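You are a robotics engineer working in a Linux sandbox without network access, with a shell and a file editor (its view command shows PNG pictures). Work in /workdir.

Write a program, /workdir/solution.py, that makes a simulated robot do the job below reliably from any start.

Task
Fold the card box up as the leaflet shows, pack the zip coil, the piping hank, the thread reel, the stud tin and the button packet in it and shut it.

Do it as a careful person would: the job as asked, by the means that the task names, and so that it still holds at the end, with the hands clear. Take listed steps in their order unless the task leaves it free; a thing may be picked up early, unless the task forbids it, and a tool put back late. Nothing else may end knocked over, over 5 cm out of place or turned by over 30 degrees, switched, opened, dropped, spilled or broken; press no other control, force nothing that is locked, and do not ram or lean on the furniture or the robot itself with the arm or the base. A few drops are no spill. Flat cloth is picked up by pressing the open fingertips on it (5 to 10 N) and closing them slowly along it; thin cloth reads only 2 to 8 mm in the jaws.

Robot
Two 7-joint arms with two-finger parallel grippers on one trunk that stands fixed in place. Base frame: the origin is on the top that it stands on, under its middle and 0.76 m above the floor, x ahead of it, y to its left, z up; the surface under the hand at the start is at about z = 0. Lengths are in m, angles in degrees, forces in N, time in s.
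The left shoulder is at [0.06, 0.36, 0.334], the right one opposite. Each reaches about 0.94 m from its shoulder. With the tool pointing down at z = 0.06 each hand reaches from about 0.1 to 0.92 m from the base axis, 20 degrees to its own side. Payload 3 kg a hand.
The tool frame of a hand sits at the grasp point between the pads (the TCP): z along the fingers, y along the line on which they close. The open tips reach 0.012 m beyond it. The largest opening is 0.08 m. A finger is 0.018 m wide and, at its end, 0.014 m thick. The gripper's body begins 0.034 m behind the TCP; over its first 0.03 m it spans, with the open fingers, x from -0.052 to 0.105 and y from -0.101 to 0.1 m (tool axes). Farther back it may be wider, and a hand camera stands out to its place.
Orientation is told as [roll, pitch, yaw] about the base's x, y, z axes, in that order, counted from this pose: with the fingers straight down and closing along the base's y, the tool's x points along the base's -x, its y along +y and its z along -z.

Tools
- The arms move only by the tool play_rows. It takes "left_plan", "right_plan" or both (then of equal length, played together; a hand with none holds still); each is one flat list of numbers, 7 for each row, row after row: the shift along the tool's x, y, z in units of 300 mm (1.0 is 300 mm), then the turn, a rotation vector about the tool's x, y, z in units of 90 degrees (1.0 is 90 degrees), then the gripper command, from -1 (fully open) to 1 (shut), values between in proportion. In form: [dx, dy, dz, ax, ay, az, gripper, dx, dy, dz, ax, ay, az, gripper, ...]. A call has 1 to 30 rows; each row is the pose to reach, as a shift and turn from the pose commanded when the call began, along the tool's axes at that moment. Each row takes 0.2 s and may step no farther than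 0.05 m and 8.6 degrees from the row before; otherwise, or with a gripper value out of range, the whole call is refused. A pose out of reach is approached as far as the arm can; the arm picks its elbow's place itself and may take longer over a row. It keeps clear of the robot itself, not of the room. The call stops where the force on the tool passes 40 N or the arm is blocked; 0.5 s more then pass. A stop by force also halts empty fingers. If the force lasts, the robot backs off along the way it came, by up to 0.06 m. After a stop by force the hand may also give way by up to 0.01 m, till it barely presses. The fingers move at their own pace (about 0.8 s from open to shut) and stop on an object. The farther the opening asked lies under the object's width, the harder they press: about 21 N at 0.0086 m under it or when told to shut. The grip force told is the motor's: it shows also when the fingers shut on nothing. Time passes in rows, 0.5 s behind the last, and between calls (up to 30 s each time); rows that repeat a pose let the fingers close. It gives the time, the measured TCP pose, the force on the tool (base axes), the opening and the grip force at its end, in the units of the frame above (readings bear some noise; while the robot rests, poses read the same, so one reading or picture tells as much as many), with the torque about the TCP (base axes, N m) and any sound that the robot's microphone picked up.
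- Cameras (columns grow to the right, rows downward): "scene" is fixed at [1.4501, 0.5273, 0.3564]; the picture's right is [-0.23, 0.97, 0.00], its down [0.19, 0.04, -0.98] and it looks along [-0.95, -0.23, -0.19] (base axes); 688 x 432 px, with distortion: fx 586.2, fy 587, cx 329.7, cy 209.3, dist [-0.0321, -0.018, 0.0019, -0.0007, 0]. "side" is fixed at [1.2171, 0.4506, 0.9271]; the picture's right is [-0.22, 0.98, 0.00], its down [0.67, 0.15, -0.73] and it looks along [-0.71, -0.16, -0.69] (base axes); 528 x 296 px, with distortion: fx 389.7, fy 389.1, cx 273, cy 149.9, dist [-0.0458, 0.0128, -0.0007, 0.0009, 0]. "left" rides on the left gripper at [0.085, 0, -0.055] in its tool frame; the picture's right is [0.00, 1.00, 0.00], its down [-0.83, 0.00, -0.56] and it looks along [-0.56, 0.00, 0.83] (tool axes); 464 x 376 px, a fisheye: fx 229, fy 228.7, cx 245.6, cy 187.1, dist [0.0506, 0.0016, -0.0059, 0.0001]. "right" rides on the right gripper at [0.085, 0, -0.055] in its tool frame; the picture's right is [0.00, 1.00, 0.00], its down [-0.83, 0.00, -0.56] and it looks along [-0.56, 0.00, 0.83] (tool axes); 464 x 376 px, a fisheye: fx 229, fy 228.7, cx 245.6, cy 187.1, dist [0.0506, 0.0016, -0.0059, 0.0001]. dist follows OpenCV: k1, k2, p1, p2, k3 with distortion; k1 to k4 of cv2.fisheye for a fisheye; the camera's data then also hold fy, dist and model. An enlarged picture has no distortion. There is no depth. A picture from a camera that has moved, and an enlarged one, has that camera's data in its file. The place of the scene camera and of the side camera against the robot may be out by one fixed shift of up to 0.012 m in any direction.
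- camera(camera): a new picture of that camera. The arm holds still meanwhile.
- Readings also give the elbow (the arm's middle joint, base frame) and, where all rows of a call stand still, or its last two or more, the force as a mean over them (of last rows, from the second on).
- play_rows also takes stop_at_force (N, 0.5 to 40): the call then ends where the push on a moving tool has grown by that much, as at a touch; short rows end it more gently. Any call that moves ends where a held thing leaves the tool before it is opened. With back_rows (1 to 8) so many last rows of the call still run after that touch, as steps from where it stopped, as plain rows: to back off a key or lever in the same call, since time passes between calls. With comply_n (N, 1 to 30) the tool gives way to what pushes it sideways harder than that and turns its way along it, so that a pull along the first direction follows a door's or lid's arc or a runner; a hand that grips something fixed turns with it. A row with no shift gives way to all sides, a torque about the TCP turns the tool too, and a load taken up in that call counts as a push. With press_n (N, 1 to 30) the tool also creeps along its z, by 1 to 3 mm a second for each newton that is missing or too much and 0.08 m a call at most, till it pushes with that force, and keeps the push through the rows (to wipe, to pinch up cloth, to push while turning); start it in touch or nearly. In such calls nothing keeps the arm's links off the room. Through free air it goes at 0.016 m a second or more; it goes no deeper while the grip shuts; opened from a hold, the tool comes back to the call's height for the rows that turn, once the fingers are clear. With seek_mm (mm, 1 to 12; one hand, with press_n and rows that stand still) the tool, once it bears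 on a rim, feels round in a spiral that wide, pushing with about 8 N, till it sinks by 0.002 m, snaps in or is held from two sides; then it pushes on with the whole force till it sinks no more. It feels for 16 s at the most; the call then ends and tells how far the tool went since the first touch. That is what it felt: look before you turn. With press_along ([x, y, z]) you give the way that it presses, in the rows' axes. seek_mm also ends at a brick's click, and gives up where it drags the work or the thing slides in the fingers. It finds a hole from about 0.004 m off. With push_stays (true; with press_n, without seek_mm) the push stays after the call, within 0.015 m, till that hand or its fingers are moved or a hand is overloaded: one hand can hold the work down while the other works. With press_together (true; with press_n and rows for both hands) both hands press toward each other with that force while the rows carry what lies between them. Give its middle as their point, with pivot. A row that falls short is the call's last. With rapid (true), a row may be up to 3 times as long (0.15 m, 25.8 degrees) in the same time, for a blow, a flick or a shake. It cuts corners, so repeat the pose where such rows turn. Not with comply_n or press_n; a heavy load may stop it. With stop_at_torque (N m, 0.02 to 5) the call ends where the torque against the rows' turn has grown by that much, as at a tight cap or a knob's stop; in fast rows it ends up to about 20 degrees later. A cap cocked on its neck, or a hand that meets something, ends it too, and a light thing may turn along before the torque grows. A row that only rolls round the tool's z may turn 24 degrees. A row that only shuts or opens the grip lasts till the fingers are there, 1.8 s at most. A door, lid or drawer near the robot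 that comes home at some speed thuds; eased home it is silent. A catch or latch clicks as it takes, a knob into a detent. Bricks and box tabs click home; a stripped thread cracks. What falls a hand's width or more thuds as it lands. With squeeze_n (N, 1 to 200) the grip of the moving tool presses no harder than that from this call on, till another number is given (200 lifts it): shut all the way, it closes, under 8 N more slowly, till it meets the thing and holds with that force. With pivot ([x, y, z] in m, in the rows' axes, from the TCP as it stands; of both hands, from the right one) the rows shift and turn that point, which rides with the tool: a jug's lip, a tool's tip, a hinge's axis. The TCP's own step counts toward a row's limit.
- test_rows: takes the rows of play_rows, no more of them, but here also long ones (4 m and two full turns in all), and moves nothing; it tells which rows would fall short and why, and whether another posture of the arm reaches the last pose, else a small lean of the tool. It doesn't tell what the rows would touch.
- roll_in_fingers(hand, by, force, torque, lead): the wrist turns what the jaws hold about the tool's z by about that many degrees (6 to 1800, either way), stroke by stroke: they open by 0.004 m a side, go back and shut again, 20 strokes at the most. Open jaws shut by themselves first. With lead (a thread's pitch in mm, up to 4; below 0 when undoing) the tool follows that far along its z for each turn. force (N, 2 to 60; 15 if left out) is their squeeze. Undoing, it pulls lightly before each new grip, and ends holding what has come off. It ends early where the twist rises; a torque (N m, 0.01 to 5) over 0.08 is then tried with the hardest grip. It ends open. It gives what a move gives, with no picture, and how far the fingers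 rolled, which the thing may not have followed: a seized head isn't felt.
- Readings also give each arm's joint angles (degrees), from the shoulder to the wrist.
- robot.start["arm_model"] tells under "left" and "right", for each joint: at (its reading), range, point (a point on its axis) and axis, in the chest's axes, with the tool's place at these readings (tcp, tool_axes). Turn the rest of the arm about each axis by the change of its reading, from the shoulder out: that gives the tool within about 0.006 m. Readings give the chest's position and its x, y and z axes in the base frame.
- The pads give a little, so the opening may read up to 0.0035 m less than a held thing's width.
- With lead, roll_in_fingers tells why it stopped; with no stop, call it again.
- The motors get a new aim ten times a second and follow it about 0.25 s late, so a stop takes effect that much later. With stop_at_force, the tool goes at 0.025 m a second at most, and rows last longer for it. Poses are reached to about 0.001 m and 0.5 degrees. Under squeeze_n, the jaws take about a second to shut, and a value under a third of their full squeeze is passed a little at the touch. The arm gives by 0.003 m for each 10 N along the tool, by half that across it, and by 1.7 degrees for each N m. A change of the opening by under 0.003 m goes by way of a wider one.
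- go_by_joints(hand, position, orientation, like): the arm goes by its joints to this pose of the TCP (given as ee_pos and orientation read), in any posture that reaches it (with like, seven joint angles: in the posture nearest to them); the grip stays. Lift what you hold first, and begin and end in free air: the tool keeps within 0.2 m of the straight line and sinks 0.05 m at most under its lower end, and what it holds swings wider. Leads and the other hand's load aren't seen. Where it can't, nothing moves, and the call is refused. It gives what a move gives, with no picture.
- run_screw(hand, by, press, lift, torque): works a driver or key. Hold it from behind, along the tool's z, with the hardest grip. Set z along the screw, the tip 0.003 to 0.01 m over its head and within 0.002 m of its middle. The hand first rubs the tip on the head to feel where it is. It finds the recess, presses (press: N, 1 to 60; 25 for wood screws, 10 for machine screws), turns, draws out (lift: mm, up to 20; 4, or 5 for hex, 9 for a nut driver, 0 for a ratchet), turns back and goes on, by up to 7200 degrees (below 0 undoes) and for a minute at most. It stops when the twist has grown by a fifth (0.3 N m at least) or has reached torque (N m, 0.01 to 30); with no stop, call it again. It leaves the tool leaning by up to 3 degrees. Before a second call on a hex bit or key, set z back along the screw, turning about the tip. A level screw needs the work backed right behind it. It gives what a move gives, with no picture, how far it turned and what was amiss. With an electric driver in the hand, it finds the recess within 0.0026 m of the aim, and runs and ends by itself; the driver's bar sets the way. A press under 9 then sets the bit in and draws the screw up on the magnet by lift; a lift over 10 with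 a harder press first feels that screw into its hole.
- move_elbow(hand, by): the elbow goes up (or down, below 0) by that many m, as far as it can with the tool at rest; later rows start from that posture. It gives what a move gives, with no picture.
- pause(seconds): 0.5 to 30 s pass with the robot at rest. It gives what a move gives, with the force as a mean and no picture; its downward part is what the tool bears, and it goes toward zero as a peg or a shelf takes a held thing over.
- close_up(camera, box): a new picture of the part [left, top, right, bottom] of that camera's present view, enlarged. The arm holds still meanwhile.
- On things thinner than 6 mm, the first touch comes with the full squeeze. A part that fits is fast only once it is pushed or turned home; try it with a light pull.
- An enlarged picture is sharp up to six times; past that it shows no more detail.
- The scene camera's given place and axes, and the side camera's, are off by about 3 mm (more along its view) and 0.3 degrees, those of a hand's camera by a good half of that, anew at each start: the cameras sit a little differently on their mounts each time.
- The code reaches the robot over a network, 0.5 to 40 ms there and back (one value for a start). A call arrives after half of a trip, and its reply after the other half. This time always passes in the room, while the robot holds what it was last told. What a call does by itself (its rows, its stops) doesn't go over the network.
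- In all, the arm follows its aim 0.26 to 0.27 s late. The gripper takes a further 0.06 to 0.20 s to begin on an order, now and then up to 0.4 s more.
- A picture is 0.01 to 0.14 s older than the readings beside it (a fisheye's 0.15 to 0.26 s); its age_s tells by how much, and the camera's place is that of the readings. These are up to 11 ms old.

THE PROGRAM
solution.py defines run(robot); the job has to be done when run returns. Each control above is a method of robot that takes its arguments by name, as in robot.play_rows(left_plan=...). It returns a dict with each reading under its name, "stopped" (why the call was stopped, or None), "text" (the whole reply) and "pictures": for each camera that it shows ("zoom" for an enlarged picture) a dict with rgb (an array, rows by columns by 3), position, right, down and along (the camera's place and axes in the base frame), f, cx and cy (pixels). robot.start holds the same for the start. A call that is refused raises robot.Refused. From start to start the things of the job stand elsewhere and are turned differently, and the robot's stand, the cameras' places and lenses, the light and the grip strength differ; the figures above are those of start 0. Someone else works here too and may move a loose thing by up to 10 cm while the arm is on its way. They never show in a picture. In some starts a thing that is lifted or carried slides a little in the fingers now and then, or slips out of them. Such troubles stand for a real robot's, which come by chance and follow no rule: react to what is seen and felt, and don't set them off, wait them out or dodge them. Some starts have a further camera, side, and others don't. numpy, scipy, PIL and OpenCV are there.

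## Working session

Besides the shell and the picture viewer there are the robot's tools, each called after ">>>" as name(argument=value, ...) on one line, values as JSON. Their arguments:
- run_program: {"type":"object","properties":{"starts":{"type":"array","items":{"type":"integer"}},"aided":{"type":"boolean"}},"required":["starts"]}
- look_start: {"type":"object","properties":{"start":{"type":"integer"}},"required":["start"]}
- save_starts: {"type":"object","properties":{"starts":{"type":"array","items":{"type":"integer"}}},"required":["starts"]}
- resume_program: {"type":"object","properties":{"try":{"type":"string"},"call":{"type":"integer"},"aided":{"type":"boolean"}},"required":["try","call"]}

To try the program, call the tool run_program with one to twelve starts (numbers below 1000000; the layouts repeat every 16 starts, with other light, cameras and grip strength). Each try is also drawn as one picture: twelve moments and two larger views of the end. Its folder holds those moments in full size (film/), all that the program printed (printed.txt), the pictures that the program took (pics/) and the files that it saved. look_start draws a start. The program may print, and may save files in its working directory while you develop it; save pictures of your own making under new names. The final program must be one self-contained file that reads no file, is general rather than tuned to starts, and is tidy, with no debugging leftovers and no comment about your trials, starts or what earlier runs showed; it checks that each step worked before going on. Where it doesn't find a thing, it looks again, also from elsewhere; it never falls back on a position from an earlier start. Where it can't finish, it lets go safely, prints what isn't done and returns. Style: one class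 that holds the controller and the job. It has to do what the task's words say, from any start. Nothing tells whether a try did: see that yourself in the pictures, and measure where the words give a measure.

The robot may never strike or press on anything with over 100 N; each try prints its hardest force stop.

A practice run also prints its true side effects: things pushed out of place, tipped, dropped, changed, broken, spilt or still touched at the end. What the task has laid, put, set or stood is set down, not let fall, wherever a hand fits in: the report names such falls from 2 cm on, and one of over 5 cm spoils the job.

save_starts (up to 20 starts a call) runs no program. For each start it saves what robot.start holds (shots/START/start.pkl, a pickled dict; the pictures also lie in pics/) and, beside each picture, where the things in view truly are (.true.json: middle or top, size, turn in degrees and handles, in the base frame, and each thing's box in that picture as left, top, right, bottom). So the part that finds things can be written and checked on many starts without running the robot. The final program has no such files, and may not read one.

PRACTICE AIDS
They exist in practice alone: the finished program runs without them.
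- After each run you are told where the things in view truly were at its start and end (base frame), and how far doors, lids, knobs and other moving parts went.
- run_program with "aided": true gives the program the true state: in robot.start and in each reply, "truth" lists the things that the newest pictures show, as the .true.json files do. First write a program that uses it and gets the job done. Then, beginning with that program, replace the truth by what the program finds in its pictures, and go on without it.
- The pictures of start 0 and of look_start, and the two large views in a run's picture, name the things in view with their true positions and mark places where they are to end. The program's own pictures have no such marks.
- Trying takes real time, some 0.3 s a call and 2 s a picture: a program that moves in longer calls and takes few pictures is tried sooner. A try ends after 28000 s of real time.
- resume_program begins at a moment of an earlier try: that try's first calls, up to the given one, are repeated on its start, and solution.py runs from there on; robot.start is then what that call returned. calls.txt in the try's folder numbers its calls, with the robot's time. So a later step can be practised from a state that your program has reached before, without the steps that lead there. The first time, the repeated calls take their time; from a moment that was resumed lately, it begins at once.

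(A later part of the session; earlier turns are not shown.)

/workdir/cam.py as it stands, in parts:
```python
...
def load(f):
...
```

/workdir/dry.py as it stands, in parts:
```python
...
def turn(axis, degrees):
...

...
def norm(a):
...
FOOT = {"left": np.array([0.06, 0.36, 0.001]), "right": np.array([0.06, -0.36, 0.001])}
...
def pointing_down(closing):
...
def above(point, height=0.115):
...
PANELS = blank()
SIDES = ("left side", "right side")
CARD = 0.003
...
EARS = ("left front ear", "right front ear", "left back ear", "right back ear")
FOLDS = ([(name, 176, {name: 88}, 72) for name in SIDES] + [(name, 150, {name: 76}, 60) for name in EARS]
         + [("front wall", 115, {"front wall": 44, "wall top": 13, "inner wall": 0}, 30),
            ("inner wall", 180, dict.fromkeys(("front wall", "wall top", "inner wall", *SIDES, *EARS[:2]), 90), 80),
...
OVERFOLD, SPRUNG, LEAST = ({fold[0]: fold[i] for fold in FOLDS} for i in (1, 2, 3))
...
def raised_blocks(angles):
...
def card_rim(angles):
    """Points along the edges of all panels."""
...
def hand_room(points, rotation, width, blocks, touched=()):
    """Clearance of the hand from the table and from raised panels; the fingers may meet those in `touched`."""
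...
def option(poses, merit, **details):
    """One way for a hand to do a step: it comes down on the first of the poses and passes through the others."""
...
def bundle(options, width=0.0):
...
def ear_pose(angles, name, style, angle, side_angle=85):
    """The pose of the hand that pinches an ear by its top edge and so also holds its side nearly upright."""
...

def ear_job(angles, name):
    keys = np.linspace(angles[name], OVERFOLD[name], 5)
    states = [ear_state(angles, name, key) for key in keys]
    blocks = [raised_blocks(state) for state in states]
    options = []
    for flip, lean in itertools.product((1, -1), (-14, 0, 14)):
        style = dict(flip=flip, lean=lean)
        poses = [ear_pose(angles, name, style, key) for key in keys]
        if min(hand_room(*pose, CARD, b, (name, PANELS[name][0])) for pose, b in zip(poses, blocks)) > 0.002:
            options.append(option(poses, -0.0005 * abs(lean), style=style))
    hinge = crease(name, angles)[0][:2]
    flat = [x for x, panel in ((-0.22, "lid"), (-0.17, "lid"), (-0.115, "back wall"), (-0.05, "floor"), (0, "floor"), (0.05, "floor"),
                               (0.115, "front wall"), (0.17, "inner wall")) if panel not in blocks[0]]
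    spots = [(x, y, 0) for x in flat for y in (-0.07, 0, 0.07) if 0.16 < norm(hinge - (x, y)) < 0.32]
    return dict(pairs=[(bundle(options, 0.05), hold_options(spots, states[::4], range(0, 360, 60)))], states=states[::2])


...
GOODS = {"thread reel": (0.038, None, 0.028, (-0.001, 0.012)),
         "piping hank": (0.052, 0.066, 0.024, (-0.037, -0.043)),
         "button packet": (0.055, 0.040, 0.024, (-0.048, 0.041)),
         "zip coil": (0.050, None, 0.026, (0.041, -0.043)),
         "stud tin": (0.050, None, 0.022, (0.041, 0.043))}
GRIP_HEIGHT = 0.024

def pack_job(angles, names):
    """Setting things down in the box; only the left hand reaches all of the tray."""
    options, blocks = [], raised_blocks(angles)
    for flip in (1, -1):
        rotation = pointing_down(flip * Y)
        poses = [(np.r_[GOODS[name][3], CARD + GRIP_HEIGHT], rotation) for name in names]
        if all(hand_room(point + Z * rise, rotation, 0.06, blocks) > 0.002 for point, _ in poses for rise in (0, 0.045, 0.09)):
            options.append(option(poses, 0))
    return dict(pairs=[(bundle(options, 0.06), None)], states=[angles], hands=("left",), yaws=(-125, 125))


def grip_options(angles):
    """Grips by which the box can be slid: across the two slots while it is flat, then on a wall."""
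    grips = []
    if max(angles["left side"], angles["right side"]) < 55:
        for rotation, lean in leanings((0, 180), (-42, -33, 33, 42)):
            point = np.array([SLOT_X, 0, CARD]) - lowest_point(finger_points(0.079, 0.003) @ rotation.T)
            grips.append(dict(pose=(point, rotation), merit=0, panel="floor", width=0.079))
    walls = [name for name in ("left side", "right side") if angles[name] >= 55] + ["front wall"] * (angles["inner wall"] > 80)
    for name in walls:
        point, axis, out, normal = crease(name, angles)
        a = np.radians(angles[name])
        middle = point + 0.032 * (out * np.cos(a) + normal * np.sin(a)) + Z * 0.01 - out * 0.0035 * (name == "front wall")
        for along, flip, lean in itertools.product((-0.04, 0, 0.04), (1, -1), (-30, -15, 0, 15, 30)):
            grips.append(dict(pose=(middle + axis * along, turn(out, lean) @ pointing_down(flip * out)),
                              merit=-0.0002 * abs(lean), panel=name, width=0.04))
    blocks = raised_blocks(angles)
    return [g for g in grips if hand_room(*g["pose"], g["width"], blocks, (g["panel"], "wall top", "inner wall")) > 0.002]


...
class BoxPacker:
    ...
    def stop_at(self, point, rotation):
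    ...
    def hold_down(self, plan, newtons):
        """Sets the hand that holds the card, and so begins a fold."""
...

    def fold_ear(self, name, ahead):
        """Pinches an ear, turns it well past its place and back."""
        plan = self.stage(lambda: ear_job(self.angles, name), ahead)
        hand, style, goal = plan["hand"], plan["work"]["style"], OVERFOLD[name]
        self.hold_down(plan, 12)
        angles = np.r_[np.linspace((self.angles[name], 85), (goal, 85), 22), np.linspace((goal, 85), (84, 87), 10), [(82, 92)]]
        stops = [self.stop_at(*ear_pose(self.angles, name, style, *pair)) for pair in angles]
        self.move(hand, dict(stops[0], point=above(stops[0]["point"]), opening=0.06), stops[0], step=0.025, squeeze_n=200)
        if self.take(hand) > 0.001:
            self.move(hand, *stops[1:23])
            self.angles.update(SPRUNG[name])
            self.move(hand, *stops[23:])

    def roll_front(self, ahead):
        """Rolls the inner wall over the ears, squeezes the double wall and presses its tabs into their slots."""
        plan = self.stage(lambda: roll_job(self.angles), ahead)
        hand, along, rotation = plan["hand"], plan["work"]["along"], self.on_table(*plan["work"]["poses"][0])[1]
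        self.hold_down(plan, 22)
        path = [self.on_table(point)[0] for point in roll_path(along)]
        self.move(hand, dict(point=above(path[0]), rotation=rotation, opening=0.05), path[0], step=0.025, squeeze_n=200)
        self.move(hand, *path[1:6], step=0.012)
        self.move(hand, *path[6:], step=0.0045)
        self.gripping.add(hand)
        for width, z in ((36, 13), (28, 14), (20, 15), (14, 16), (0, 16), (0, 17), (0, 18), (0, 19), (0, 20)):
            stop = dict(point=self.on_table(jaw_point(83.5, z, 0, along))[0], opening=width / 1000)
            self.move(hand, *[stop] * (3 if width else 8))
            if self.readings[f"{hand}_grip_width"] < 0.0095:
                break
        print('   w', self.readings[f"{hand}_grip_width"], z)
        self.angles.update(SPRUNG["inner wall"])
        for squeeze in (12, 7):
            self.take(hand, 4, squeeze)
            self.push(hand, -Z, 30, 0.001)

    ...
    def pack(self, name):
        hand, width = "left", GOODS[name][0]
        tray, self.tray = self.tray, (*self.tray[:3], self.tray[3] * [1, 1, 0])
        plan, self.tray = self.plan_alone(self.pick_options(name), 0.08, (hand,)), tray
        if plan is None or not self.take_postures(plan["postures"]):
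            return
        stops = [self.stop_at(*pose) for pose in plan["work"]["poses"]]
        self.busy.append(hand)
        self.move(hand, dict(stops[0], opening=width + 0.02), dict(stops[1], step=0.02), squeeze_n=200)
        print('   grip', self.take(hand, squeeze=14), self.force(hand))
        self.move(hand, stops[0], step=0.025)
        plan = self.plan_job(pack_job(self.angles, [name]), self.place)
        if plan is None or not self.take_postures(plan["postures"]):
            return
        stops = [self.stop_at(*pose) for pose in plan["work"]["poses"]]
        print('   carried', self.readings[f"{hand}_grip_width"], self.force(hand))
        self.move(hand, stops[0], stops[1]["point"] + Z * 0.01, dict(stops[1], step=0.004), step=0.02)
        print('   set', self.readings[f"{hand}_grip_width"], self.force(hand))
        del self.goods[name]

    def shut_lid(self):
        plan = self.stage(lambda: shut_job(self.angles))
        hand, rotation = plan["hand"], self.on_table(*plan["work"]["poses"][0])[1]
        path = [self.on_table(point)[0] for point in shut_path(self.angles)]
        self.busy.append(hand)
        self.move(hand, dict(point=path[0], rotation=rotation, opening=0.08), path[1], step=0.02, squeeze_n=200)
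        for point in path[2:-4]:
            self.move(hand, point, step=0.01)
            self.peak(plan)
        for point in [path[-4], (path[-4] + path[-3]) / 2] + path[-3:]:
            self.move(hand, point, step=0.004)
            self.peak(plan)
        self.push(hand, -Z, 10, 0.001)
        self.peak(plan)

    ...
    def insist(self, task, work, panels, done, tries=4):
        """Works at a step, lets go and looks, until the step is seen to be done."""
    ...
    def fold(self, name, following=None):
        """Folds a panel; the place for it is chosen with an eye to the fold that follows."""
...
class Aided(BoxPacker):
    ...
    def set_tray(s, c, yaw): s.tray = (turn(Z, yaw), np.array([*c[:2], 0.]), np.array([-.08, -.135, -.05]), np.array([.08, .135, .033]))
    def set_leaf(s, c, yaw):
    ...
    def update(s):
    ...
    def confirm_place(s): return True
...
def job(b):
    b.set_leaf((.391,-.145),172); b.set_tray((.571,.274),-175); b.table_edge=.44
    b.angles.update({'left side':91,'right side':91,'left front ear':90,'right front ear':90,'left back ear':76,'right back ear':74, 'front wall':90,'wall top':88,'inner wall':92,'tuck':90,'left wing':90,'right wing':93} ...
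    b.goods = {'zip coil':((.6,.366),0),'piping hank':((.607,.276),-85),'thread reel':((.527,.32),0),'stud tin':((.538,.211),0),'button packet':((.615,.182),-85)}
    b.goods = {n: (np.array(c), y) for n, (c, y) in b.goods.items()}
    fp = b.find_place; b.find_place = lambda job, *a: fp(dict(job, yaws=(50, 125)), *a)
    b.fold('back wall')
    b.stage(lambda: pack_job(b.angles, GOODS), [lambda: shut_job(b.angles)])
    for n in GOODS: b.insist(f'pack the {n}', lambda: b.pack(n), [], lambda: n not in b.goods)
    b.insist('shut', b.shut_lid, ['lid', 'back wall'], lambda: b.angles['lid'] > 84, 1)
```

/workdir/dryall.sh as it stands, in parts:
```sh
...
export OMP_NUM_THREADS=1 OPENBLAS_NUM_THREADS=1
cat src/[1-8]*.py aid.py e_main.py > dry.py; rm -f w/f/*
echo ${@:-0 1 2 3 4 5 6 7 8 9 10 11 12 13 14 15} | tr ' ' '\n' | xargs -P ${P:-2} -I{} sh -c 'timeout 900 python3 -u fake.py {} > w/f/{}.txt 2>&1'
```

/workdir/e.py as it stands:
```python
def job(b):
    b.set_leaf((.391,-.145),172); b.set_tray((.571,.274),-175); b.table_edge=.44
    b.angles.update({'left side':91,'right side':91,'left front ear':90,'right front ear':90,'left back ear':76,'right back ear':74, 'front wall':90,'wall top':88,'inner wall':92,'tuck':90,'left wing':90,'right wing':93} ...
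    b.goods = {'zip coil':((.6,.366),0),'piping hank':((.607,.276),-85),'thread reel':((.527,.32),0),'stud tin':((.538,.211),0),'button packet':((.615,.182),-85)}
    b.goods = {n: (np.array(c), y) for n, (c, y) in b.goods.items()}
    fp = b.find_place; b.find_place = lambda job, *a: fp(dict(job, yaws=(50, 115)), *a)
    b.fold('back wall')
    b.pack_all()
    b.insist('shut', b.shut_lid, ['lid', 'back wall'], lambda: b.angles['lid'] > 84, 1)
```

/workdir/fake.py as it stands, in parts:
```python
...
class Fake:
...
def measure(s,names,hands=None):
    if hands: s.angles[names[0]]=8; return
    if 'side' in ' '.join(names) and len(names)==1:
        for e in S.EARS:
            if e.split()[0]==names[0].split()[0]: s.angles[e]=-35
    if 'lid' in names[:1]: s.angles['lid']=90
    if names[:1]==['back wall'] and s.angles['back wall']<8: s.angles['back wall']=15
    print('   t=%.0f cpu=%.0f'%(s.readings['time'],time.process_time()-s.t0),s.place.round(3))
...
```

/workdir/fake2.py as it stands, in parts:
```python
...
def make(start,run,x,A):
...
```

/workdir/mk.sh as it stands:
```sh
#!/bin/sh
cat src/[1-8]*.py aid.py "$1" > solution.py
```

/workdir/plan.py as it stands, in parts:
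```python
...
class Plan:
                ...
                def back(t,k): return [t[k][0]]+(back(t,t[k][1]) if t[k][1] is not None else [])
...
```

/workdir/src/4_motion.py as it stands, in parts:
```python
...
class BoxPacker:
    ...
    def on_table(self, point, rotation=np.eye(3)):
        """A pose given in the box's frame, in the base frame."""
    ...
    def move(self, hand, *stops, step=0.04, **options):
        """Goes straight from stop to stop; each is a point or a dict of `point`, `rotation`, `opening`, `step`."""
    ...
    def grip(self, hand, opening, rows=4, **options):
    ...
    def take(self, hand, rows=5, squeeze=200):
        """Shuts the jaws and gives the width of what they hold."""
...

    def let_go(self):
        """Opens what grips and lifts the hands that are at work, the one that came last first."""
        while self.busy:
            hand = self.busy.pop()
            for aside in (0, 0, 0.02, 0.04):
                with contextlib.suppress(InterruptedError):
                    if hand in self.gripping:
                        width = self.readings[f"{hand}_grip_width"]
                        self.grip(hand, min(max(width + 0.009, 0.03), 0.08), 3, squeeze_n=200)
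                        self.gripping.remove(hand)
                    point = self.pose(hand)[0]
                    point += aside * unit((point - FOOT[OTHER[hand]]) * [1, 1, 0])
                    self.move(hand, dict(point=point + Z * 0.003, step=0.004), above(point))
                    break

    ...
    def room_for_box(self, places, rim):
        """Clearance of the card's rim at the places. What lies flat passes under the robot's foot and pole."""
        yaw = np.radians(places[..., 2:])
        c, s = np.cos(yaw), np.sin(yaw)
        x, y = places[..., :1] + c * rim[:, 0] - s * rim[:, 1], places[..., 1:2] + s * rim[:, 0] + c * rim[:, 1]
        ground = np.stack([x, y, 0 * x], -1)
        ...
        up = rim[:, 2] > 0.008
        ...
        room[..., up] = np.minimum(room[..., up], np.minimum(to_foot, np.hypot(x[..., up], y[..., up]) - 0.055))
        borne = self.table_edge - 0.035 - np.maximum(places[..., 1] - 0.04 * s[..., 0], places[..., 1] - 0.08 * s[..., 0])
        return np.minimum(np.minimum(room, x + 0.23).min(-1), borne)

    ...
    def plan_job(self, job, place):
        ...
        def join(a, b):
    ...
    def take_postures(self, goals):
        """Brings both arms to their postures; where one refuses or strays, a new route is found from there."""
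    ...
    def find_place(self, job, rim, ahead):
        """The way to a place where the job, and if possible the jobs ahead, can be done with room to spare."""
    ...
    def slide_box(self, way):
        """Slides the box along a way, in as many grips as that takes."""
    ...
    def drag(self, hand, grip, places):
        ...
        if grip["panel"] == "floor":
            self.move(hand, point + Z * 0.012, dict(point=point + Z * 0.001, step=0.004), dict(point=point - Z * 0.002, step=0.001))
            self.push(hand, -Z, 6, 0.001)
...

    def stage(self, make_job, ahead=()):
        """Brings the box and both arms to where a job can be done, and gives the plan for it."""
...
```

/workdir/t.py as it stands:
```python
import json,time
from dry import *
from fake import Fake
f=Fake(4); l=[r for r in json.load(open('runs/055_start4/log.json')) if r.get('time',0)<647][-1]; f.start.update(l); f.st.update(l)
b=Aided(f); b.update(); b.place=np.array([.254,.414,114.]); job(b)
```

```bash
cd /workdir; export OMP_NUM_THREADS=1 OPENBLAS_NUM_THREADS=1; python3 - <<'E'
p='src/2_card.py'; s=open(p).read()
a=s.index('def pack_job'); b=s.index('def grip_options')
s=s[:a]+'''def pack_job(angles, name, packed):
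    """Setting a thing down in the box. Only the left hand reaches all of the tray; near its own foot it has to lean."""
    width, length, height, spot = GOODS[name]
    options, blocks = [], raised_blocks(angles)
    for other in packed:
        half = np.array([GOODS[other][1] or GOODS[other][0], GOODS[other][0], 0]) / 2
        blocks[other] = np.eye(3), np.r_[GOODS[other][3], CARD], -half, half + Z * GOODS[other][2]
    foot = np.array([(x * (length or 0.8 * width) / 2, y * width / 2, -GRIP_HEIGHT) for x in (1, -1) for y in (1, -1)])
    for flip, pitch, roll in itertools.product((1, -1), (0, -14, 14), (0, -10, 10, -19, 19)):
        tilt = turn(X, roll) @ turn(Y, pitch)
        rotation, point = tilt @ pointing_down(flip * Y), np.r_[spot, CARD] - tilt[2] @ foot[(foot @ tilt[2]).argmin()] * Z
        point[:2] += tilt[:2, 2] * (GRIP_HEIGHT - height / 2)
        rooms = [hand_room(point + Z * rise, rotation, width + 0.009, blocks, packed) for rise in (0, 0.003, 0.045, 0.09)]
        if min(rooms[1:]) > 0.002:
            options.append(option([(point + Z * 0.003 * (rooms[0] < 0.002), rotation)], -0.0008 * np.hypot(pitch, roll)))
    return dict(pairs=[(bundle(options, 0.06), None)], states=[angles], hands=("left",), yaws=(-115, 115))


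'''+s[b:]
open(p,'w').write(s)
p='src/4_motion.py'; s=open(p).read()
a=s.index('    def stage(self')
s=s[:a]+'''    def stage(self, make_job, ahead=(), arms=True):
        """Brings the box and both arms to where a job can be done, and gives the plan for it."""
        for attempt in range(8):
            job = make_job()
            rim = np.unique(np.vstack([card_rim(state) for state in job["states"] + [self.angles]]).round(4), axis=0)
            low, high = job.get("yaws", (-999, 999))
            fits = self.room_for_box(self.place, rim) > 0.001 and low - 10 < self.place[2] < high + 10
            plan = self.plan_job(job, self.place) if fits else None
            if plan is None or plan["clear"] < (0.005 if attempt == 0 else 0.001):
                way = self.find_place(job, rim, [make() for make in ahead] if attempt == 0 else [])
                if way is not None:
                    self.slide_box(way)
                    continue
                if plan is None:
                    break
            if plan and (not arms or self.take_postures(plan["postures"]) and self.confirm_place()):
                return plan
        raise RuntimeError("no place was found at which both hands reach the box")
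'''
open(p,'w').write(s)
p='src/6_job.py'; s=open(p).read()
s=s.replace('''        hand, width = "left", GOODS[name][0]
''','''        hand, width, packed = "left", GOODS[name][0], [n for n in GOODS if n not in self.goods]
        self.stage(lambda: pack_job(self.angles, name, packed), [functools.partial(pack_job, self.angles, n, packed) for n in self.goods], False)
''')
s=s.replace("plan = self.plan_job(pack_job(self.angles, [name]), self.place)","plan = self.plan_job(pack_job(self.angles, name, packed), self.place)")
s=s.replace('''        print('   carried',''','''        print('   tilt', plan["work"]["merit"] / -0.0008, 'carried',''')
s=s.replace('''    def shut_lid(self):''','''    def pack_all(self):
        """Packs the middle of the box first, then what lies nearest to the left arm, whose hand leans over the rest."""
        while self.goods:
            name = min(self.goods, key=lambda n: (n != "thread reel") * norm(self.on_table(np.r_[GOODS[n][3], 0])[0] - FOOT["left"]))
            self.insist(f"pack the {name}", lambda: self.pack(name), [], lambda: name not in self.goods)

    def shut_lid(self):''')
open(p,'w').write(s)
for p in ('e.py','e_main.py'):
    s=open(p).read()
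    s='\n'.join(l for l in s.split('\n') if 'b.stage(' not in l); s=s.replace("for n in GOODS: b.insist(f'pack the {n}', lambda: b.pack(n), [], lambda: n not in b.goods)","b.pack_all()").replace('125','115')
    open(p,'w').write(s)
E
cat src/[1-8]*.py aid.py e.py > dry.py; time python3 t.py
```

```text
fold the back wall
  slide [  0.254   0.414 114.   ] -> [ 0.345  0.34  84.   ] room 0.021 cpu=9
   at [ 0.345  0.34  84.   ]
  right works, clear 0.011 [  0. -15.   0.] hold [-0.015 -0.102  0.043] [  0. -30. 180.]
   t=41 cpu=10 [ 0.345  0.34  84.   ]
fold the back wall
  slide [ 0.345  0.34  84.   ] -> [ 0.33   0.415 78.   ] room 0.027 cpu=19
   at [ 0.33   0.415 78.   ]
  right works, clear 0.011 [  0.  16. 180.] hold [ 0.02  -0.102  0.043] [  0. -30. 180.]
   t=106 cpu=23 [ 0.33   0.415 78.   ]
pack the thread reel
  left works, clear 0.018 [ -10.  -14. -178.]
   grip 0.003 [0.7 1.3 0.1]
   tilt 17.204650534085253 carried 0.003 [0.7 1.3 0.1]
   set 0.003 [0.7 1.3 0.1]
   t=119 cpu=23 [ 0.33   0.415 78.   ]
pack the button packet
  left works, clear 0.018 [ -20.  -13. -175.]
   grip 0.003 [0.7 1.3 0.1]
   tilt 23.600847442411894 carried 0.003 [0.7 1.3 0.1]
   set 0.003 [0.7 1.3 0.1]
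FAKE out of reach left [0.01098376] [[  62.  -28.  -64. -170.  -40.  124.  -42.]]
   t=137 cpu=23 [ 0.33   0.415 78.   ]
pack the stud tin
  left works, clear 0.018 [10. 14.  2.]
   grip 0.003 [0.7 1.3 0.1]
   tilt 19.0 carried 0.003 [0.7 1.3 0.1]
   set 0.003 [0.7 1.3 0.1]
   t=156 cpu=24 [ 0.33   0.415 78.   ]
pack the piping hank
  left works, clear 0.016 [ 0. 14.  0.]
   grip 0.003 [0.7 1.3 0.1]
   tilt 14.0 carried 0.003 [0.7 1.3 0.1]
   set 0.003 [0.7 1.3 0.1]
   t=169 cpu=24 [ 0.33   0.415 78.   ]
pack the zip coil
  left works, clear 0.018 [0. 0. 0.]
   grip 0.003 [0.7 1.3 0.1]
   tilt 0.0 carried 0.003 [0.7 1.3 0.1]
   set 0.003 [0.7 1.3 0.1]
   t=182 cpu=24 [ 0.33   0.415 78.   ]
shut
  slide [ 0.33   0.415 78.   ] -> [ 0.36  0.25 90.  ] room 0.022 cpu=27
   at [ 0.36  0.25 90.  ]
  right works, clear 0.012 [ 0.  0. 90.]
   t=221 cpu=28 [ 0.36  0.25 90.  ]
real	0m28.534s
user	0m26.238s
sys	0m2.195s
```

```bash
cd /workdir; export OMP_NUM_THREADS=1 OPENBLAS_NUM_THREADS=1; python3 - <<'E'
p='src/4_motion.py'; s=open(p).read()
s=s.replace('''        borne = self.table_edge - 0.035 - np.maximum(places[..., 1] - 0.04 * s[..., 0], places[..., 1] - 0.08 * s[..., 0])
''','''        weight = np.maximum(-0.04 * s[..., 0], -0.08 * s[..., 0]) if rim[:, 0].min() < -0.25 else 0.035
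        borne = self.table_edge - 0.035 - places[..., 1] - weight
''').replace("if rim[:, 0].min() < -0.25 else 0.035","if rim[:, 0].min() < -0.25 else np.maximum(0.035, -0.07 * s[..., 0])")
open(p,'w').write(s)
E
cat src/[1-8]*.py aid.py e.py > dry.py; time python3 t.py | grep -v "grip\|set"; ./mk.sh e.py
```

```text
fold the back wall
  slide [  0.254   0.414 114.   ] -> [ 0.345  0.34  84.   ] room 0.021 cpu=10
   at [ 0.345  0.34  84.   ]
  right works, clear 0.011 [  0. -15.   0.] hold [-0.015 -0.102  0.043] [  0. -30. 180.]
   t=41 cpu=11 [ 0.345  0.34  84.   ]
fold the back wall
  slide [ 0.345  0.34  84.   ] -> [ 0.33   0.415 78.   ] room 0.027 cpu=21
   at [ 0.33   0.415 78.   ]
  right works, clear 0.011 [  0.  16. 180.] hold [ 0.02  -0.102  0.043] [  0. -30. 180.]
   t=106 cpu=26 [ 0.33   0.415 78.   ]
pack the thread reel
  slide [ 0.33   0.415 78.   ] -> [ 0.36  0.19 78.  ] room -0.045 cpu=30
   at [ 0.36  0.19 78.  ]
  left works, clear 0.018 [  0.   0. 180.]
   tilt 0.0 carried 0.003 [0.7 1.3 0.1]
   t=143 cpu=31 [ 0.36  0.19 78.  ]
pack the stud tin
  left works, clear 0.018 [10.  0.  0.]
   tilt 10.0 carried 0.003 [0.7 1.3 0.1]
   t=157 cpu=32 [ 0.36  0.19 78.  ]
pack the button packet
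  left works, clear 0.014 [  0.   0. 180.]
   tilt 0.0 carried 0.003 [0.7 1.3 0.1]
   t=175 cpu=32 [ 0.36  0.19 78.  ]
pack the zip coil
  left works, clear 0.018 [  0.   0. 180.]
   tilt 0.0 carried 0.003 [0.7 1.3 0.1]
   t=188 cpu=33 [ 0.36  0.19 78.  ]
pack the piping hank
  left works, clear 0.018 [  0.  14. 180.]
   tilt 14.0 carried 0.003 [0.7 1.3 0.1]
   t=202 cpu=33 [ 0.36  0.19 78.  ]
shut
  left works, clear 0.018 [  0.   0. -90.]
   t=224 cpu=33 [ 0.36  0.19 78.  ]
real	0m34.190s
user	0m31.777s
sys	0m2.397s
```

>>> resume_program(try="runs/055_start4", call=317, aided=true)

```text
start 4: the program crashed; ended at 836 s after 102 calls; force stops 0; side effects: none; picture: runs/057_start4/film.png
truly, at the start (base frame, m): card box middle [0.279, 0.179, 0.002], turned 112.0 degrees; zip coil middle [0.6, 0.366, 0.017], turned -175.0 degrees; card box inside top [0.278, 0.178, 0.003], turned 112.0 degrees; piping hank middle [0.607, 0.276, 0.016], turned -175.0 degrees; thread reel middle [0.527, 0.32, 0.018], turned -175.0 degrees; stud tin middle [0.538, 0.211, 0.015], turned -175.0 degrees; button packet middle [0.615, 0.182, 0.016], turned -175.0 degrees; card box right front ear middle [0.335, 0.34, 0.002], turned to -0.0 degrees (shut 90.0, open 0.0); card box inner wall middle [0.439, 0.245, 0.002], turned to -0.0 degrees (shut 90.0, open 0.0); card box wall top middle [0.412, 0.233, 0.002], turned to -0.0 degrees (shut 90.0, open 0.0); card box front wall middle [0.384, 0.222, 0.002], turned to -0.0 degrees (shut 90.0, open 0.0); card box right side middle [0.231, 0.297, 0.002], turned to 0.0 degrees (shut 90.0, open 0.0); leaflet middle [0.391, -0.145, 0.133], turned 172.0 degrees; card box left front ear middle [0.432, 0.103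, 0.002], turned to -0.0 degrees (shut 90.0, open 0.0); notions tray middle [0.571, 0.274, 0.006], turned -175.0 degrees; iron heat dial middle [0.92, -0.035, 0.087], turned to 0.0 degrees (shut 0.0, open 270.0)
truly, at the end (base frame, m): card box middle [0.329, 0.296, 0.002], turned -162.0 degrees; zip coil middle [0.6, 0.366, 0.017], turned -175.0 degrees; card box inside top [0.33, 0.294, 0.003], turned -162.0 degrees; piping hank middle [0.607, 0.276, 0.016], turned -175.0 degrees; thread reel middle [0.527, 0.32, 0.018], turned -175.0 degrees; stud tin middle [0.538, 0.211, 0.015], turned -175.0 degrees; button packet middle [0.615, 0.182, 0.016], turned -175.0 degrees; card box left lid wing middle [0.489, 0.12, 0.046], turned to 89.8 degrees (shut 90.0, open 0.0); card box left side middle [0.426, 0.327, 0.028], turned to 89.8 degrees (shut 90.0, open 0.0); card box left front ear middle [0.372, 0.397, 0.028], turned to 89.6 degrees (shut 90.0, open 0.0); card box lid middle [0.397, 0.088, 0.025], turned to 13.0 degrees (shut 90.0, open 0.0); card box left back ear middle [0.427, 0.233, 0.028], turned to 76.1 degrees (shut 90.0, open 0.0); card box lid flap middle [0.42, 0.019, 0.068], turned to 89.7 degrees (shut 90.0, open 0.0); card box wall top middle [0.303, 0.375, 0.055], turned to 76.3 degrees (shut 90.0, open 0.0); card box inner wall middle [0.304, 0.371, 0.03], turned to 102.7 degrees (shut 90.0, open 0.0); card box front wall middle [0.302, 0.378, 0.028], turned to 89.6 degrees (shut 90.0, open 0.0)
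truly, parts that move: card box right front ear turns from 90 (shut) to 0 (open) degrees: -0 at the start, -0 to -0 on the way, -0 at the end; card box inner wall turns from 90 (shut) to 0 (open) degrees: -0 at the start, -0 to 103.4 on the way, 102.7 at the end; card box wall top turns from 90 (shut) to 0 (open) degrees: -0 at the start, -0 to 88.6 on the way, 76.3 at the end; card box front wall turns from 90 (shut) to 0 (open) degrees: -0 at the start, -0 to 89.8 on the way, 89.6 at the end; card box right side turns from 90 (shut) to 0 (open) degrees: 0 at the start, 0 to 91.3 on the way, 88.5 at the end; card box left front ear turns from 90 (shut) to 0 (open) degrees: -0 at the start, -0 to 89.9 on the way, 89.6 at the end; iron heat dial turns from 0 (shut) to 270 (open) degrees: 0 at the start, 0 to 0 on the way, 0 at the end; card box right lid wing turns from 90 (shut) to 0 (open) degrees: 93 at the start, 92.8 to 93 on the way, 92.8 at the end
   ]
  right works, clear 0.010 [  0. -15.   0.] hold [-0.015 -0.102  0.043] [  0. -30. 180.]
   peak F [ -2.1  -1.6 -15.6] H [ 3.4  0.7 36.9] w 0.0027 FW:90 WT:77 IW:102 lid:38 tuck:90 LS:88 LW:90 LBE:78 RS:91 RW:93 RBE:74
   t=712 cpu=11 FW:90 WT:77 IW:102 BW:2 lid:10 tuck:90 LS:90 LW:90 LFE:90 LBE:76 RS:91 RW:93 RFE:90 RBE:74 [ 0.347  0.336 84.   ]
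fold the back wall
  right works, clear 0.007 [  0. -14.   0.] hold [ 0.01  -0.102  0.043] [  0. -30. 180.]
   peak F [ -3.4  -0.6 -10.8] H [ 3.1  2.4 29.4] w 0.003 FW:90 WT:77 IW:102 BW:2 lid:43 tuck:90 LS:88 LW:91 LBE:78 RS:91 RW:93 RBE:74
   t=743 cpu=11 FW:90 WT:77 IW:102 BW:3 lid:13 tuck:90 LS:90 LW:90 LFE:90 LBE:76 RS:91 RW:93 RFE:90 RBE:74 [ 0.348  0.338 84.   ]
fold the back wall
  right works, clear 0.006 [  0. -33.   0.] hold [ 0.01  -0.102  0.043] [  0. -30. 180.]
   peak F [ -1.7  -0.2 -11.8] H [ 3.1  0.3 31.6] w 0.0028 FW:90 WT:77 IW:102 BW:3 lid:41 tuck:90 LS:88 LW:91 LBE:78 RS:91 RW:93 RBE:75
   t=776 cpu=12 FW:90 WT:77 IW:102 BW:3 lid:14 tuck:90 LS:90 LW:90 LFE:90 LBE:76 RS:91 RW:93 RFE:90 RBE:75 [ 0.349  0.337 84.   ]
fold the back wall
  slide [ 0.349  0.337 84.   ] -> [  0.33    0.295 108.   ] room 0.019 cpu=19
   at [  0.329   0.295 108.   ]
  right works, clear 0.009 [  0. -31.   0.] hold [ 0.01  -0.102  0.043] [  0. -30. 180.]
   peak F [ -3.2   0.8 -13.1] H [ 6.5  0.3 37.1] w 0.0029 FW:90 WT:76 IW:103 BW:20 lid:43 tuck:90 LS:88 LW:90 LFE:90 LBE:78 RS:88 RW:93 RBE:74
   t=836 cpu=20 FW:90 WT:76 IW:103 BW:2 lid:13 tuck:90 LS:90 LW:90 LFE:90 LBE:76 RS:88 RW:93 RFE:90 RBE:74 [  0.329   0.296 108.   ]
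Traceback (most recent call last):
  File "solution.py", line 1317, in run
    try: b.locate_box(); print(b.state()); job(b)
                                           ~~~^^^
  File "solution.py", line 1325, in job
    b.fold('back wall')
    ~~~~~~^^^^^^^^^^^^^
  File "solution.py", line 1268, in fold
    self.insist(f"fold the {name}", lambda: work(ahead), list(SPRUNG[name]), lambda: self.angles[name] > LEAST[name])
    ~~~~~~~~~~~^^^^^^^^^^^^^^^^^^^^^^^^^^^^^^^^^^^^^^^^^^^^^^^^^^^^^^^^^^^^^^^^^^^^^^^^^^^^^^^^^^^^^^^^^^^^^^^^^^^^^^
  File "solution.py", line 1262, in insist
    raise RuntimeError(f"it didn't manage to {task}")
RuntimeError: it didn't manage to fold the back wall
```

```bash
cd /workdir; export OMP_NUM_THREADS=1 OPENBLAS_NUM_THREADS=1; python3 - <<'E'
p='src/2_card.py'; s=open(p).read()
s=s.replace('''FOLDS = ([(name, 176, {name: 88}, 72) for name in SIDES] + [(name, 150, {name: 76}, 60) for name in EARS]
''','''FOLDS = ([(name, 176, {name: 88}, 72) for name in SIDES] + [(name, 150, {name: 76}, 60) for name in EARS[:2]]
         + [(name, 125, {name: 90}, 83) for name in EARS[2:]]
''')
s=s.replace('''def ear_job(angles, name):
    keys = np.linspace(angles[name], OVERFOLD[name], 5)
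''','''def crimp_pose(name, style, ahead, inward):
    """The pose of jaws that straddle a side wall, so far ahead of a back ear's crease and so far inside the wall."""
    side, point, *_ = PANELS[name]
    way = PANELS[side][2]
    rotation = turn(way, style["lean"]) @ pointing_down(style["flip"] * way * -1)
    return np.array([point[0] + ahead, 0, 0.042]) + way * (0.1015 - inward), rotation


def ear_job(angles, name):
    keys = np.linspace(min(angles[name], 80), OVERFOLD[name], 5)
''')
s=s.replace('''        poses = [ear_pose(angles, name, style, key) for key in keys]
        if min(hand_room(*pose, CARD, b, (name, PANELS[name][0])) for pose, b in zip(poses, blocks)) > 0.002:
''','''        poses = [ear_pose(angles, name, style, key) for key in keys]
        if name in EARS[2:]:
            poses += [poses[2], crimp_pose(name, style, -0.04, 0.015), crimp_pose(name, style, 0.033, 0)]
        if min(hand_room(*pose, CARD, b, (name, PANELS[name][0])) for pose, b in zip(poses, blocks + blocks[2:])) > 0.002:
''')
s=s.replace('''    walls = [name for name in ("left side", "right side") if angles[name] >= 55] + ["front wall"] * (angles["inner wall"] > 80)
    for name in walls:
''','''    for name in (side for side in SIDES if angles[side] >= 55):
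''').replace(''' + Z * 0.01 - out * 0.0035 * (name == "front wall")''',' + Z * 0.01').replace('''(g["panel"], "wall top", "inner wall")) > 0.002]''','''(g["panel"],)) > 0.002]''')
open(p,'w').write(s)
p='src/6_job.py'; s=open(p).read()
a=s.index('    def fold_ear'); b=s.index('    def roll_front')
s=s[:a]+'''    def fold_ear(self, name, ahead):
        """Pinches an ear, turns it well past its place and back."""
        plan = self.stage(lambda: ear_job(self.angles, name), ahead)
        hand, style, goal = plan["hand"], plan["work"]["style"], OVERFOLD[name]
        self.hold_down(plan, 12)
        if name in EARS[:2] or self.angles[name] < 55:
            angles = np.r_[np.linspace((self.angles[name], 85), (goal, 85), 22), np.linspace((goal, 85), (84, 87), 10), [(82, 92)]]
            stops = [self.stop_at(*ear_pose(self.angles, name, style, *pair)) for pair in angles]
            self.move(hand, dict(stops[0], point=above(stops[0]["point"]), opening=0.06), stops[0], step=0.025, squeeze_n=200)
            if self.take(hand) < 0.001:
                return
            self.move(hand, *stops[1:23])
            self.angles.update(SPRUNG[name])
            self.move(hand, *stops[23:])
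            self.release(hand)
        if name in EARS[2:]:
            self.crimp_ear(hand, name, style)

    def crimp_ear(self, hand, name, style):
        """Squeezes a back ear flat against its side. An ear that stayed over the back wall would keep that from rising."""
        behind, ahead, shut = (self.stop_at(*crimp_pose(name, style, *spot)) for spot in ((-0.045, 0.015), (0.031, 0.015), (0.034, 0)))
        self.move(hand, above(self.aim[hand][0], 0.085), dict(behind, point=above(behind["point"], 0.085), opening=0.05),
                  dict(behind, step=0.025), dict(ahead, step=0.008), squeeze_n=200)
        self.move(hand, dict(point=(ahead["point"] + shut["point"]) / 2, opening=0.03, step=0.004), dict(shut, opening=0.012, step=0.004))
        print('   crimp', self.take(hand, 4, 12))
        self.gripping.remove(hand)
        self.move(hand, dict(opening=0.03), dict(ahead, opening=0.05, step=0.006), dict(behind, step=0.012), squeeze_n=200)

'''+s[b:]
open(p,'w').write(s)
p='src/4_motion.py'; s=open(p).read()
s=s.replace('''                    if hand in self.gripping:
                        width = self.readings[f"{hand}_grip_width"]
                        self.grip(hand, min(max(width + 0.009, 0.03), 0.08), 3, squeeze_n=200)
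                        self.gripping.remove(hand)
''','''                    self.release(hand)
''').replace('''    def let_go(self):''','''    def release(self, hand):
        if hand in self.gripping:
            self.grip(hand, np.clip(self.readings[f"{hand}_grip_width"] + 0.009, 0.03, 0.08), 3, squeeze_n=200)
            self.gripping.remove(hand)

    def let_go(self):''')
open(p,'w').write(s)
p='e.py'; s=open(p).read()
s=s.replace("    fp = b.find_place","    b.fold('left back ear', 'right back ear'); b.fold('right back ear', 'back wall')\n    fp = b.find_place")
open(p,'w').write(s)
p='fake.py'; s=open(p).read()
s=s.replace("    if 'lid' in names[:1]","    if 'back ear' in ' '.join(names): s.angles[names[0]]=90\n    if 'lid' in names[:1]")
open(p,'w').write(s)
E
cat > t2.py <<'E'
from dry import *
A=dict.fromkeys(PANELS,0.); A.update({'left side':88,'right side':88})
for n in EARS[2:]:
  for fl in (1,-1):
    st=dict(flip=fl,lean=14); p,R=ear_pose(A,n,st,0,90); q,Q=crimp_pose(n,st,-.044,0); print(p.round(3),q.round(3),Rotation.from_matrix(R.T@Q).magnitude().round(3))
E
cat src/[1-8]*.py aid.py e.py > dry.py; python3 t2.py;  time python3 t.py | grep -v "grip\|set"
```

```text
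fold the left back earTraceback (most recent call last):
  File "/workdir/t2.py", line 5, in <module>
    st=dict(flip=fl,lean=14); p,R=ear_pose(A,n,st,0,90); q,Q=crimp_pose(n,st,-.044,0); print(p.round(3),q.round(3),Rotation.from_matrix(R.T@Q).magnitude().round(3))
                                                                                                                   ^^^^^^^^^^^^^^^^^^^^^^^^^^^^^^^^^^^^^^^^^^^^^
AttributeError: 'float' object has no attribute 'round'
Traceback (most recent call last):
  File "/workdir/t.py", line 5, in <module>
    b=Aided(f); b.update(); b.place=np.array([.254,.414,114.]); job(b)
                                                                ~~~^^^
  File "/workdir/dry.py", line 1351, in job
    b.fold('left back ear', 'right back ear'); b.fold('right back ear', 'back wall')
    ~~~~~~^^^^^^^^^^^^^^^^^^^^^^^^^^^^^^^^^^^
  File "/workdir/dry.py", line 1295, in fold
    self.insist(f"fold the {name}", lambda: work(ahead), list(SPRUNG[name]), lambda: self.angles[name] > LEAST[name])
    ~~~~~~~~~~~^^^^^^^^^^^^^^^^^^^^^^^^^^^^^^^^^^^^^^^^^^^^^^^^^^^^^^^^^^^^^^^^^^^^^^^^^^^^^^^^^^^^^^^^^^^^^^^^^^^^^^
  File "/workdir/dry.py", line 1285, in insist
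    work()
    ~~~~^^
  File "/workdir/dry.py", line 1295, in <lambda>
    self.insist(f"fold the {name}", lambda: work(ahead), list(SPRUNG[name]), lambda: self.angles[name] > LEAST[name])
                                            ~~~~^^^^^^^
  File "/workdir/dry.py", line 1173, in fold_ear
    plan = self.stage(lambda: ear_job(self.angles, name), ahead)
  File "/workdir/dry.py", line 1339, in stage
    p = super().stage(*a); ori = lambda R: Rotation.from_matrix(R@DOWN).as_euler('xyz', degrees=True).round()
  File "/workdir/dry.py", line 1077, in stage
    raise RuntimeError("no place was found at which both hands reach the box")
RuntimeError: no place was found at which both hands reach the box

real	0m6.363s
user	0m5.688s
sys	0m0.675s
```

```bash
cd /workdir; export OMP_NUM_THREADS=1 OPENBLAS_NUM_THREADS=1; python3 - <<'E'
p='src/2_card.py'; s=open(p).read()
s=s.replace('''    way = PANELS[side][2]
    rotation = turn(way, style["lean"]) @ pointing_down(style["flip"] * way * -1)
    return np.array([point[0] + ahead, 0, 0.042]) + way * (0.1015 - inward), rotation
''','''    return np.array([point[0] + ahead, 0, 0.042]) + PANELS[side][2] * (0.1015 - inward), ear_pose({}, name, style, 0, 90)[1]
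''')
open(p,'w').write(s)
E
head -20 runs/053_start4/printed.txt; tail -22 runs/053_start4/solution.py | grep -A12 "^def job"; python3 - <<'E'
import json
l=json.load(open('/workdir/runs/053_start4/log.json'))[0]; print(l['time'])
E
```

```text
   at [  0.283   0.209 -61.   ]
FW:44 WT:14 IW:1 LFE:78 RS:83 RFE:79 RBE:-39
FW:44 WT:14 IW:1 LFE:78 RS:83 RFE:79 RBE:-39
roll
  right works, clear 0.011 [ 0.  0. 90.] hold [-0.17   0.06   0.018] [ 0. 35. 45.]
   w 36 0.0364
   w 28 0.0293
   w 20 0.0215
   w 14 0.0177
   w 0 0.0089
!! heard: click, click
   t=284 cpu=1 FW:90 WT:88 IW:91 LS:82 LFE:90 LBE:-34 RS:83 RFE:90 RBE:-39 [  0.285   0.208 -61.   ]
left back ear
  slide [  0.285   0.208 -61.   ] -> [ 3.3e-01  7.0e-02 -9.0e+01] room 0.007 cpu=4
   at [ 3.25e-01  7.00e-02 -9.00e+01]
  right works, clear 0.014 [  -4.    3. -146.] hold [-0.22   0.07   0.018] [  0.  35. 120.]
   pinch 0.003 [ 3.8  2.6 -0.1]
   peak F [-5.9  4.8 -0.8] H [ 2.7 -4.3 15.1] w 0.0025 FW:90 WT:88 IW:91 BW:-8 LS:89 LFE:90 LBE:147 RS:89 RFE:90 RBE:-39
   peak F [-1.7  1.7 -1.3] H [ 3.8 -2.3 15.1] w 0.0025 FW:90 WT:88 IW:91 BW:-1 LS:92 LFE:90 LBE:82 RS:89 RW:1 RFE:90 RBE:-39
STOP stopped in row 1 (left hand): the force on the tool passed its limit at 40 
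def job(b):
    b.set_leaf((.391,-.145),172); b.set_tray((.571,.274),-175); b.table_edge=.44
    b.look('right', 'left'); b.update(); print(b.state())
    for n, v in {'left side':82,'right side':82,'left front ear':78,'right front ear':78,'left back ear':-35,'right back ear':-38, 'front wall':44}.items(): b.angles[n] = b.angles[n] if abs(b.angles[n]) > 20 else v
    print('roll'); b.roll_front()
    for n in ('left back ear', 'right back ear'): print(n); b.fold_ear(n, 150, [lambda: ear_job(b.angles, 'right back ear', 150)] if n[0] == 'l' else [])
    for n in ('left wing', 'right wing'): print(n); b.fold_flap(n, 180, b.wing_job(n, 180), [b.wing_job('right wing', 180)] if n[0] == 'l' else [])
    print('tuck'); b.fold_flap('tuck', 180, b.tuck_job(180))
    print('back'); b.fold_flap('back wall', 125, b.wall_job('back wall', 125))
235.7
```

```bash
cd /workdir; export OMP_NUM_THREADS=1 OPENBLAS_NUM_THREADS=1; cat > e.py <<'E'
def job(b):
    b.set_leaf((.391,-.145),172); b.set_tray((.571,.274),-175); b.table_edge=.44
    b.angles.update({'left side':82,'right side':83,'left front ear':78,'right front ear':79,'left back ear':-34,'right back ear':-39, 'front wall':44,'wall top':14})
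    b.goods = {'zip coil':((.6,.366),0),'piping hank':((.607,.276),-85),'thread reel':((.527,.32),0),'stud tin':((.538,.211),0),'button packet':((.615,.182),-85)}
    b.goods = {n: (np.array(c), y) for n, (c, y) in b.goods.items()}
    names = ['inner wall', 'left back ear', 'right back ear', 'tuck', 'left wing', 'right wing', 'back wall']
    for n, m in zip(names, names[1:] + [None]): b.fold(n, m)
    b.pack_all()
    b.insist('shut', b.shut_lid, ['lid', 'back wall'], lambda: b.angles['lid'] > 84, 1)
E
cat > t.py <<'E'
import json,time
from dry import *
from fake import Fake
f=Fake(4); l=json.load(open('runs/053_start4/log.json'))[0]; f.start.update(l); f.st.update(l)
b=Aided(f); b.update(); b.place=np.array([.283,.209,-61.]); job(b)
E
cat src/[1-8]*.py aid.py e.py > dry.py; time python3 t.py | grep -v "grip\|set\|t=\| at "; ./mk.sh e.py
```

```text
fold the inner wall
  right works, clear 0.011 [ 0.  0. 90.] hold [-0.17   0.06   0.018] [ 0. 35. 45.]
   w 0.003 16
FAKE out of reach left [0.00211345] [[  48.  -19.  -54. -170.   -7.  124.   22.]]
fold the left back ear
  slide [  0.283   0.209 -61.   ] -> [  0.36   0.1  -78.  ] room 0.023 cpu=4
  right works, clear 0.015 [  -4.    3. -146.] hold [-0.22   0.07   0.018] [  0.  35. 120.]
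   crimp 0.003
fold the right back ear
  slide [  0.36   0.1  -78.  ] -> [ 0.39  0.1  -6.  ] room 0.011 cpu=10
  left works, clear 0.009 [ -4.  11. -40.] hold [-0.216 -0.07   0.018] [  0.  20. 180.]
   crimp 0.003
FAKE out of reach left [0.03892238] [[  -2.  -17.  -38. -171.  -30.  142.   -7.]]
fold the tuck
  slide [ 0.39  0.1  -6.  ] -> [ 0.315  0.43  96.   ] room 0.011 cpu=17
FAKE out of reach left [4.19279423e-05] [[ -77.   47.  110. -177.  -66.  102.    2.]]
  right works, clear 0.018 [0. 0. 0.] hold [-0.163 -0.05   0.018] [  0. -20. 180.]
   crack -0.6
fold the left wing
  slide [ 0.315  0.43  96.   ] -> [  0.27    0.385 102.   ] room 0.013 cpu=26
  left works, clear 0.009 [15.  0. 90.] hold [-0.241  0.061  0.018] [-0. 20. 45.]
   crack -0.3
fold the right wing
  right works, clear 0.014 [-15.   0. -90.] hold [-0.234 -0.03   0.021] [ 15. -19.  85.]
   crack 0.3
fold the back wall
  right works, clear 0.018 [  0. -35.   0.] hold [ 0.01  -0.102  0.043] [  0. -30. 180.]
FAKE out of reach left [0.02539853] [[  85.   21.  -62. -164.  -41.  164.  143.]]
FAKE out of reach left [0.03743253] [[  89.  -23.  -74. -163.  -71.  123.  155.]]
fold the back wall
  slide [  0.27    0.385 102.   ] -> [ 3.30e-01  1.00e-01 -1.02e+02] room 0.007 cpu=40
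  left works, clear 0.011 [  0.   7. 180.] hold [ 0.045 -0.102  0.043] [ 0. 15.  0.]
pack the thread reel
  left works, clear 0.018 [0. 0. 0.]
pack the thread reel
  left works, clear 0.018 [0. 0. 0.]
   tilt 0.0 carried 0.003 [-0.3  0.  -0.5]
pack the piping hank
  left works, clear 0.018 [-10.   0.   0.]
   tilt 10.0 carried 0.003 [-0.3  0.  -0.5]
pack the zip coil
  left works, clear 0.018 [0. 0. 0.]
   tilt 0.0 carried 0.003 [-0.3  0.  -0.5]
pack the button packet
  left works, clear 0.018 [0. 0. 0.]
   tilt 0.0 carried 0.003 [-0.3  0.  -0.5]
pack the stud tin
  left works, clear 0.018 [0. 0. 0.]
   tilt 0.0 carried 0.003 [-0.3  0.  -0.5]
shut
  left works, clear 0.017 [ 0.  0. 90.]
real	0m46.265s
user	0m42.076s
sys	0m4.175s
```

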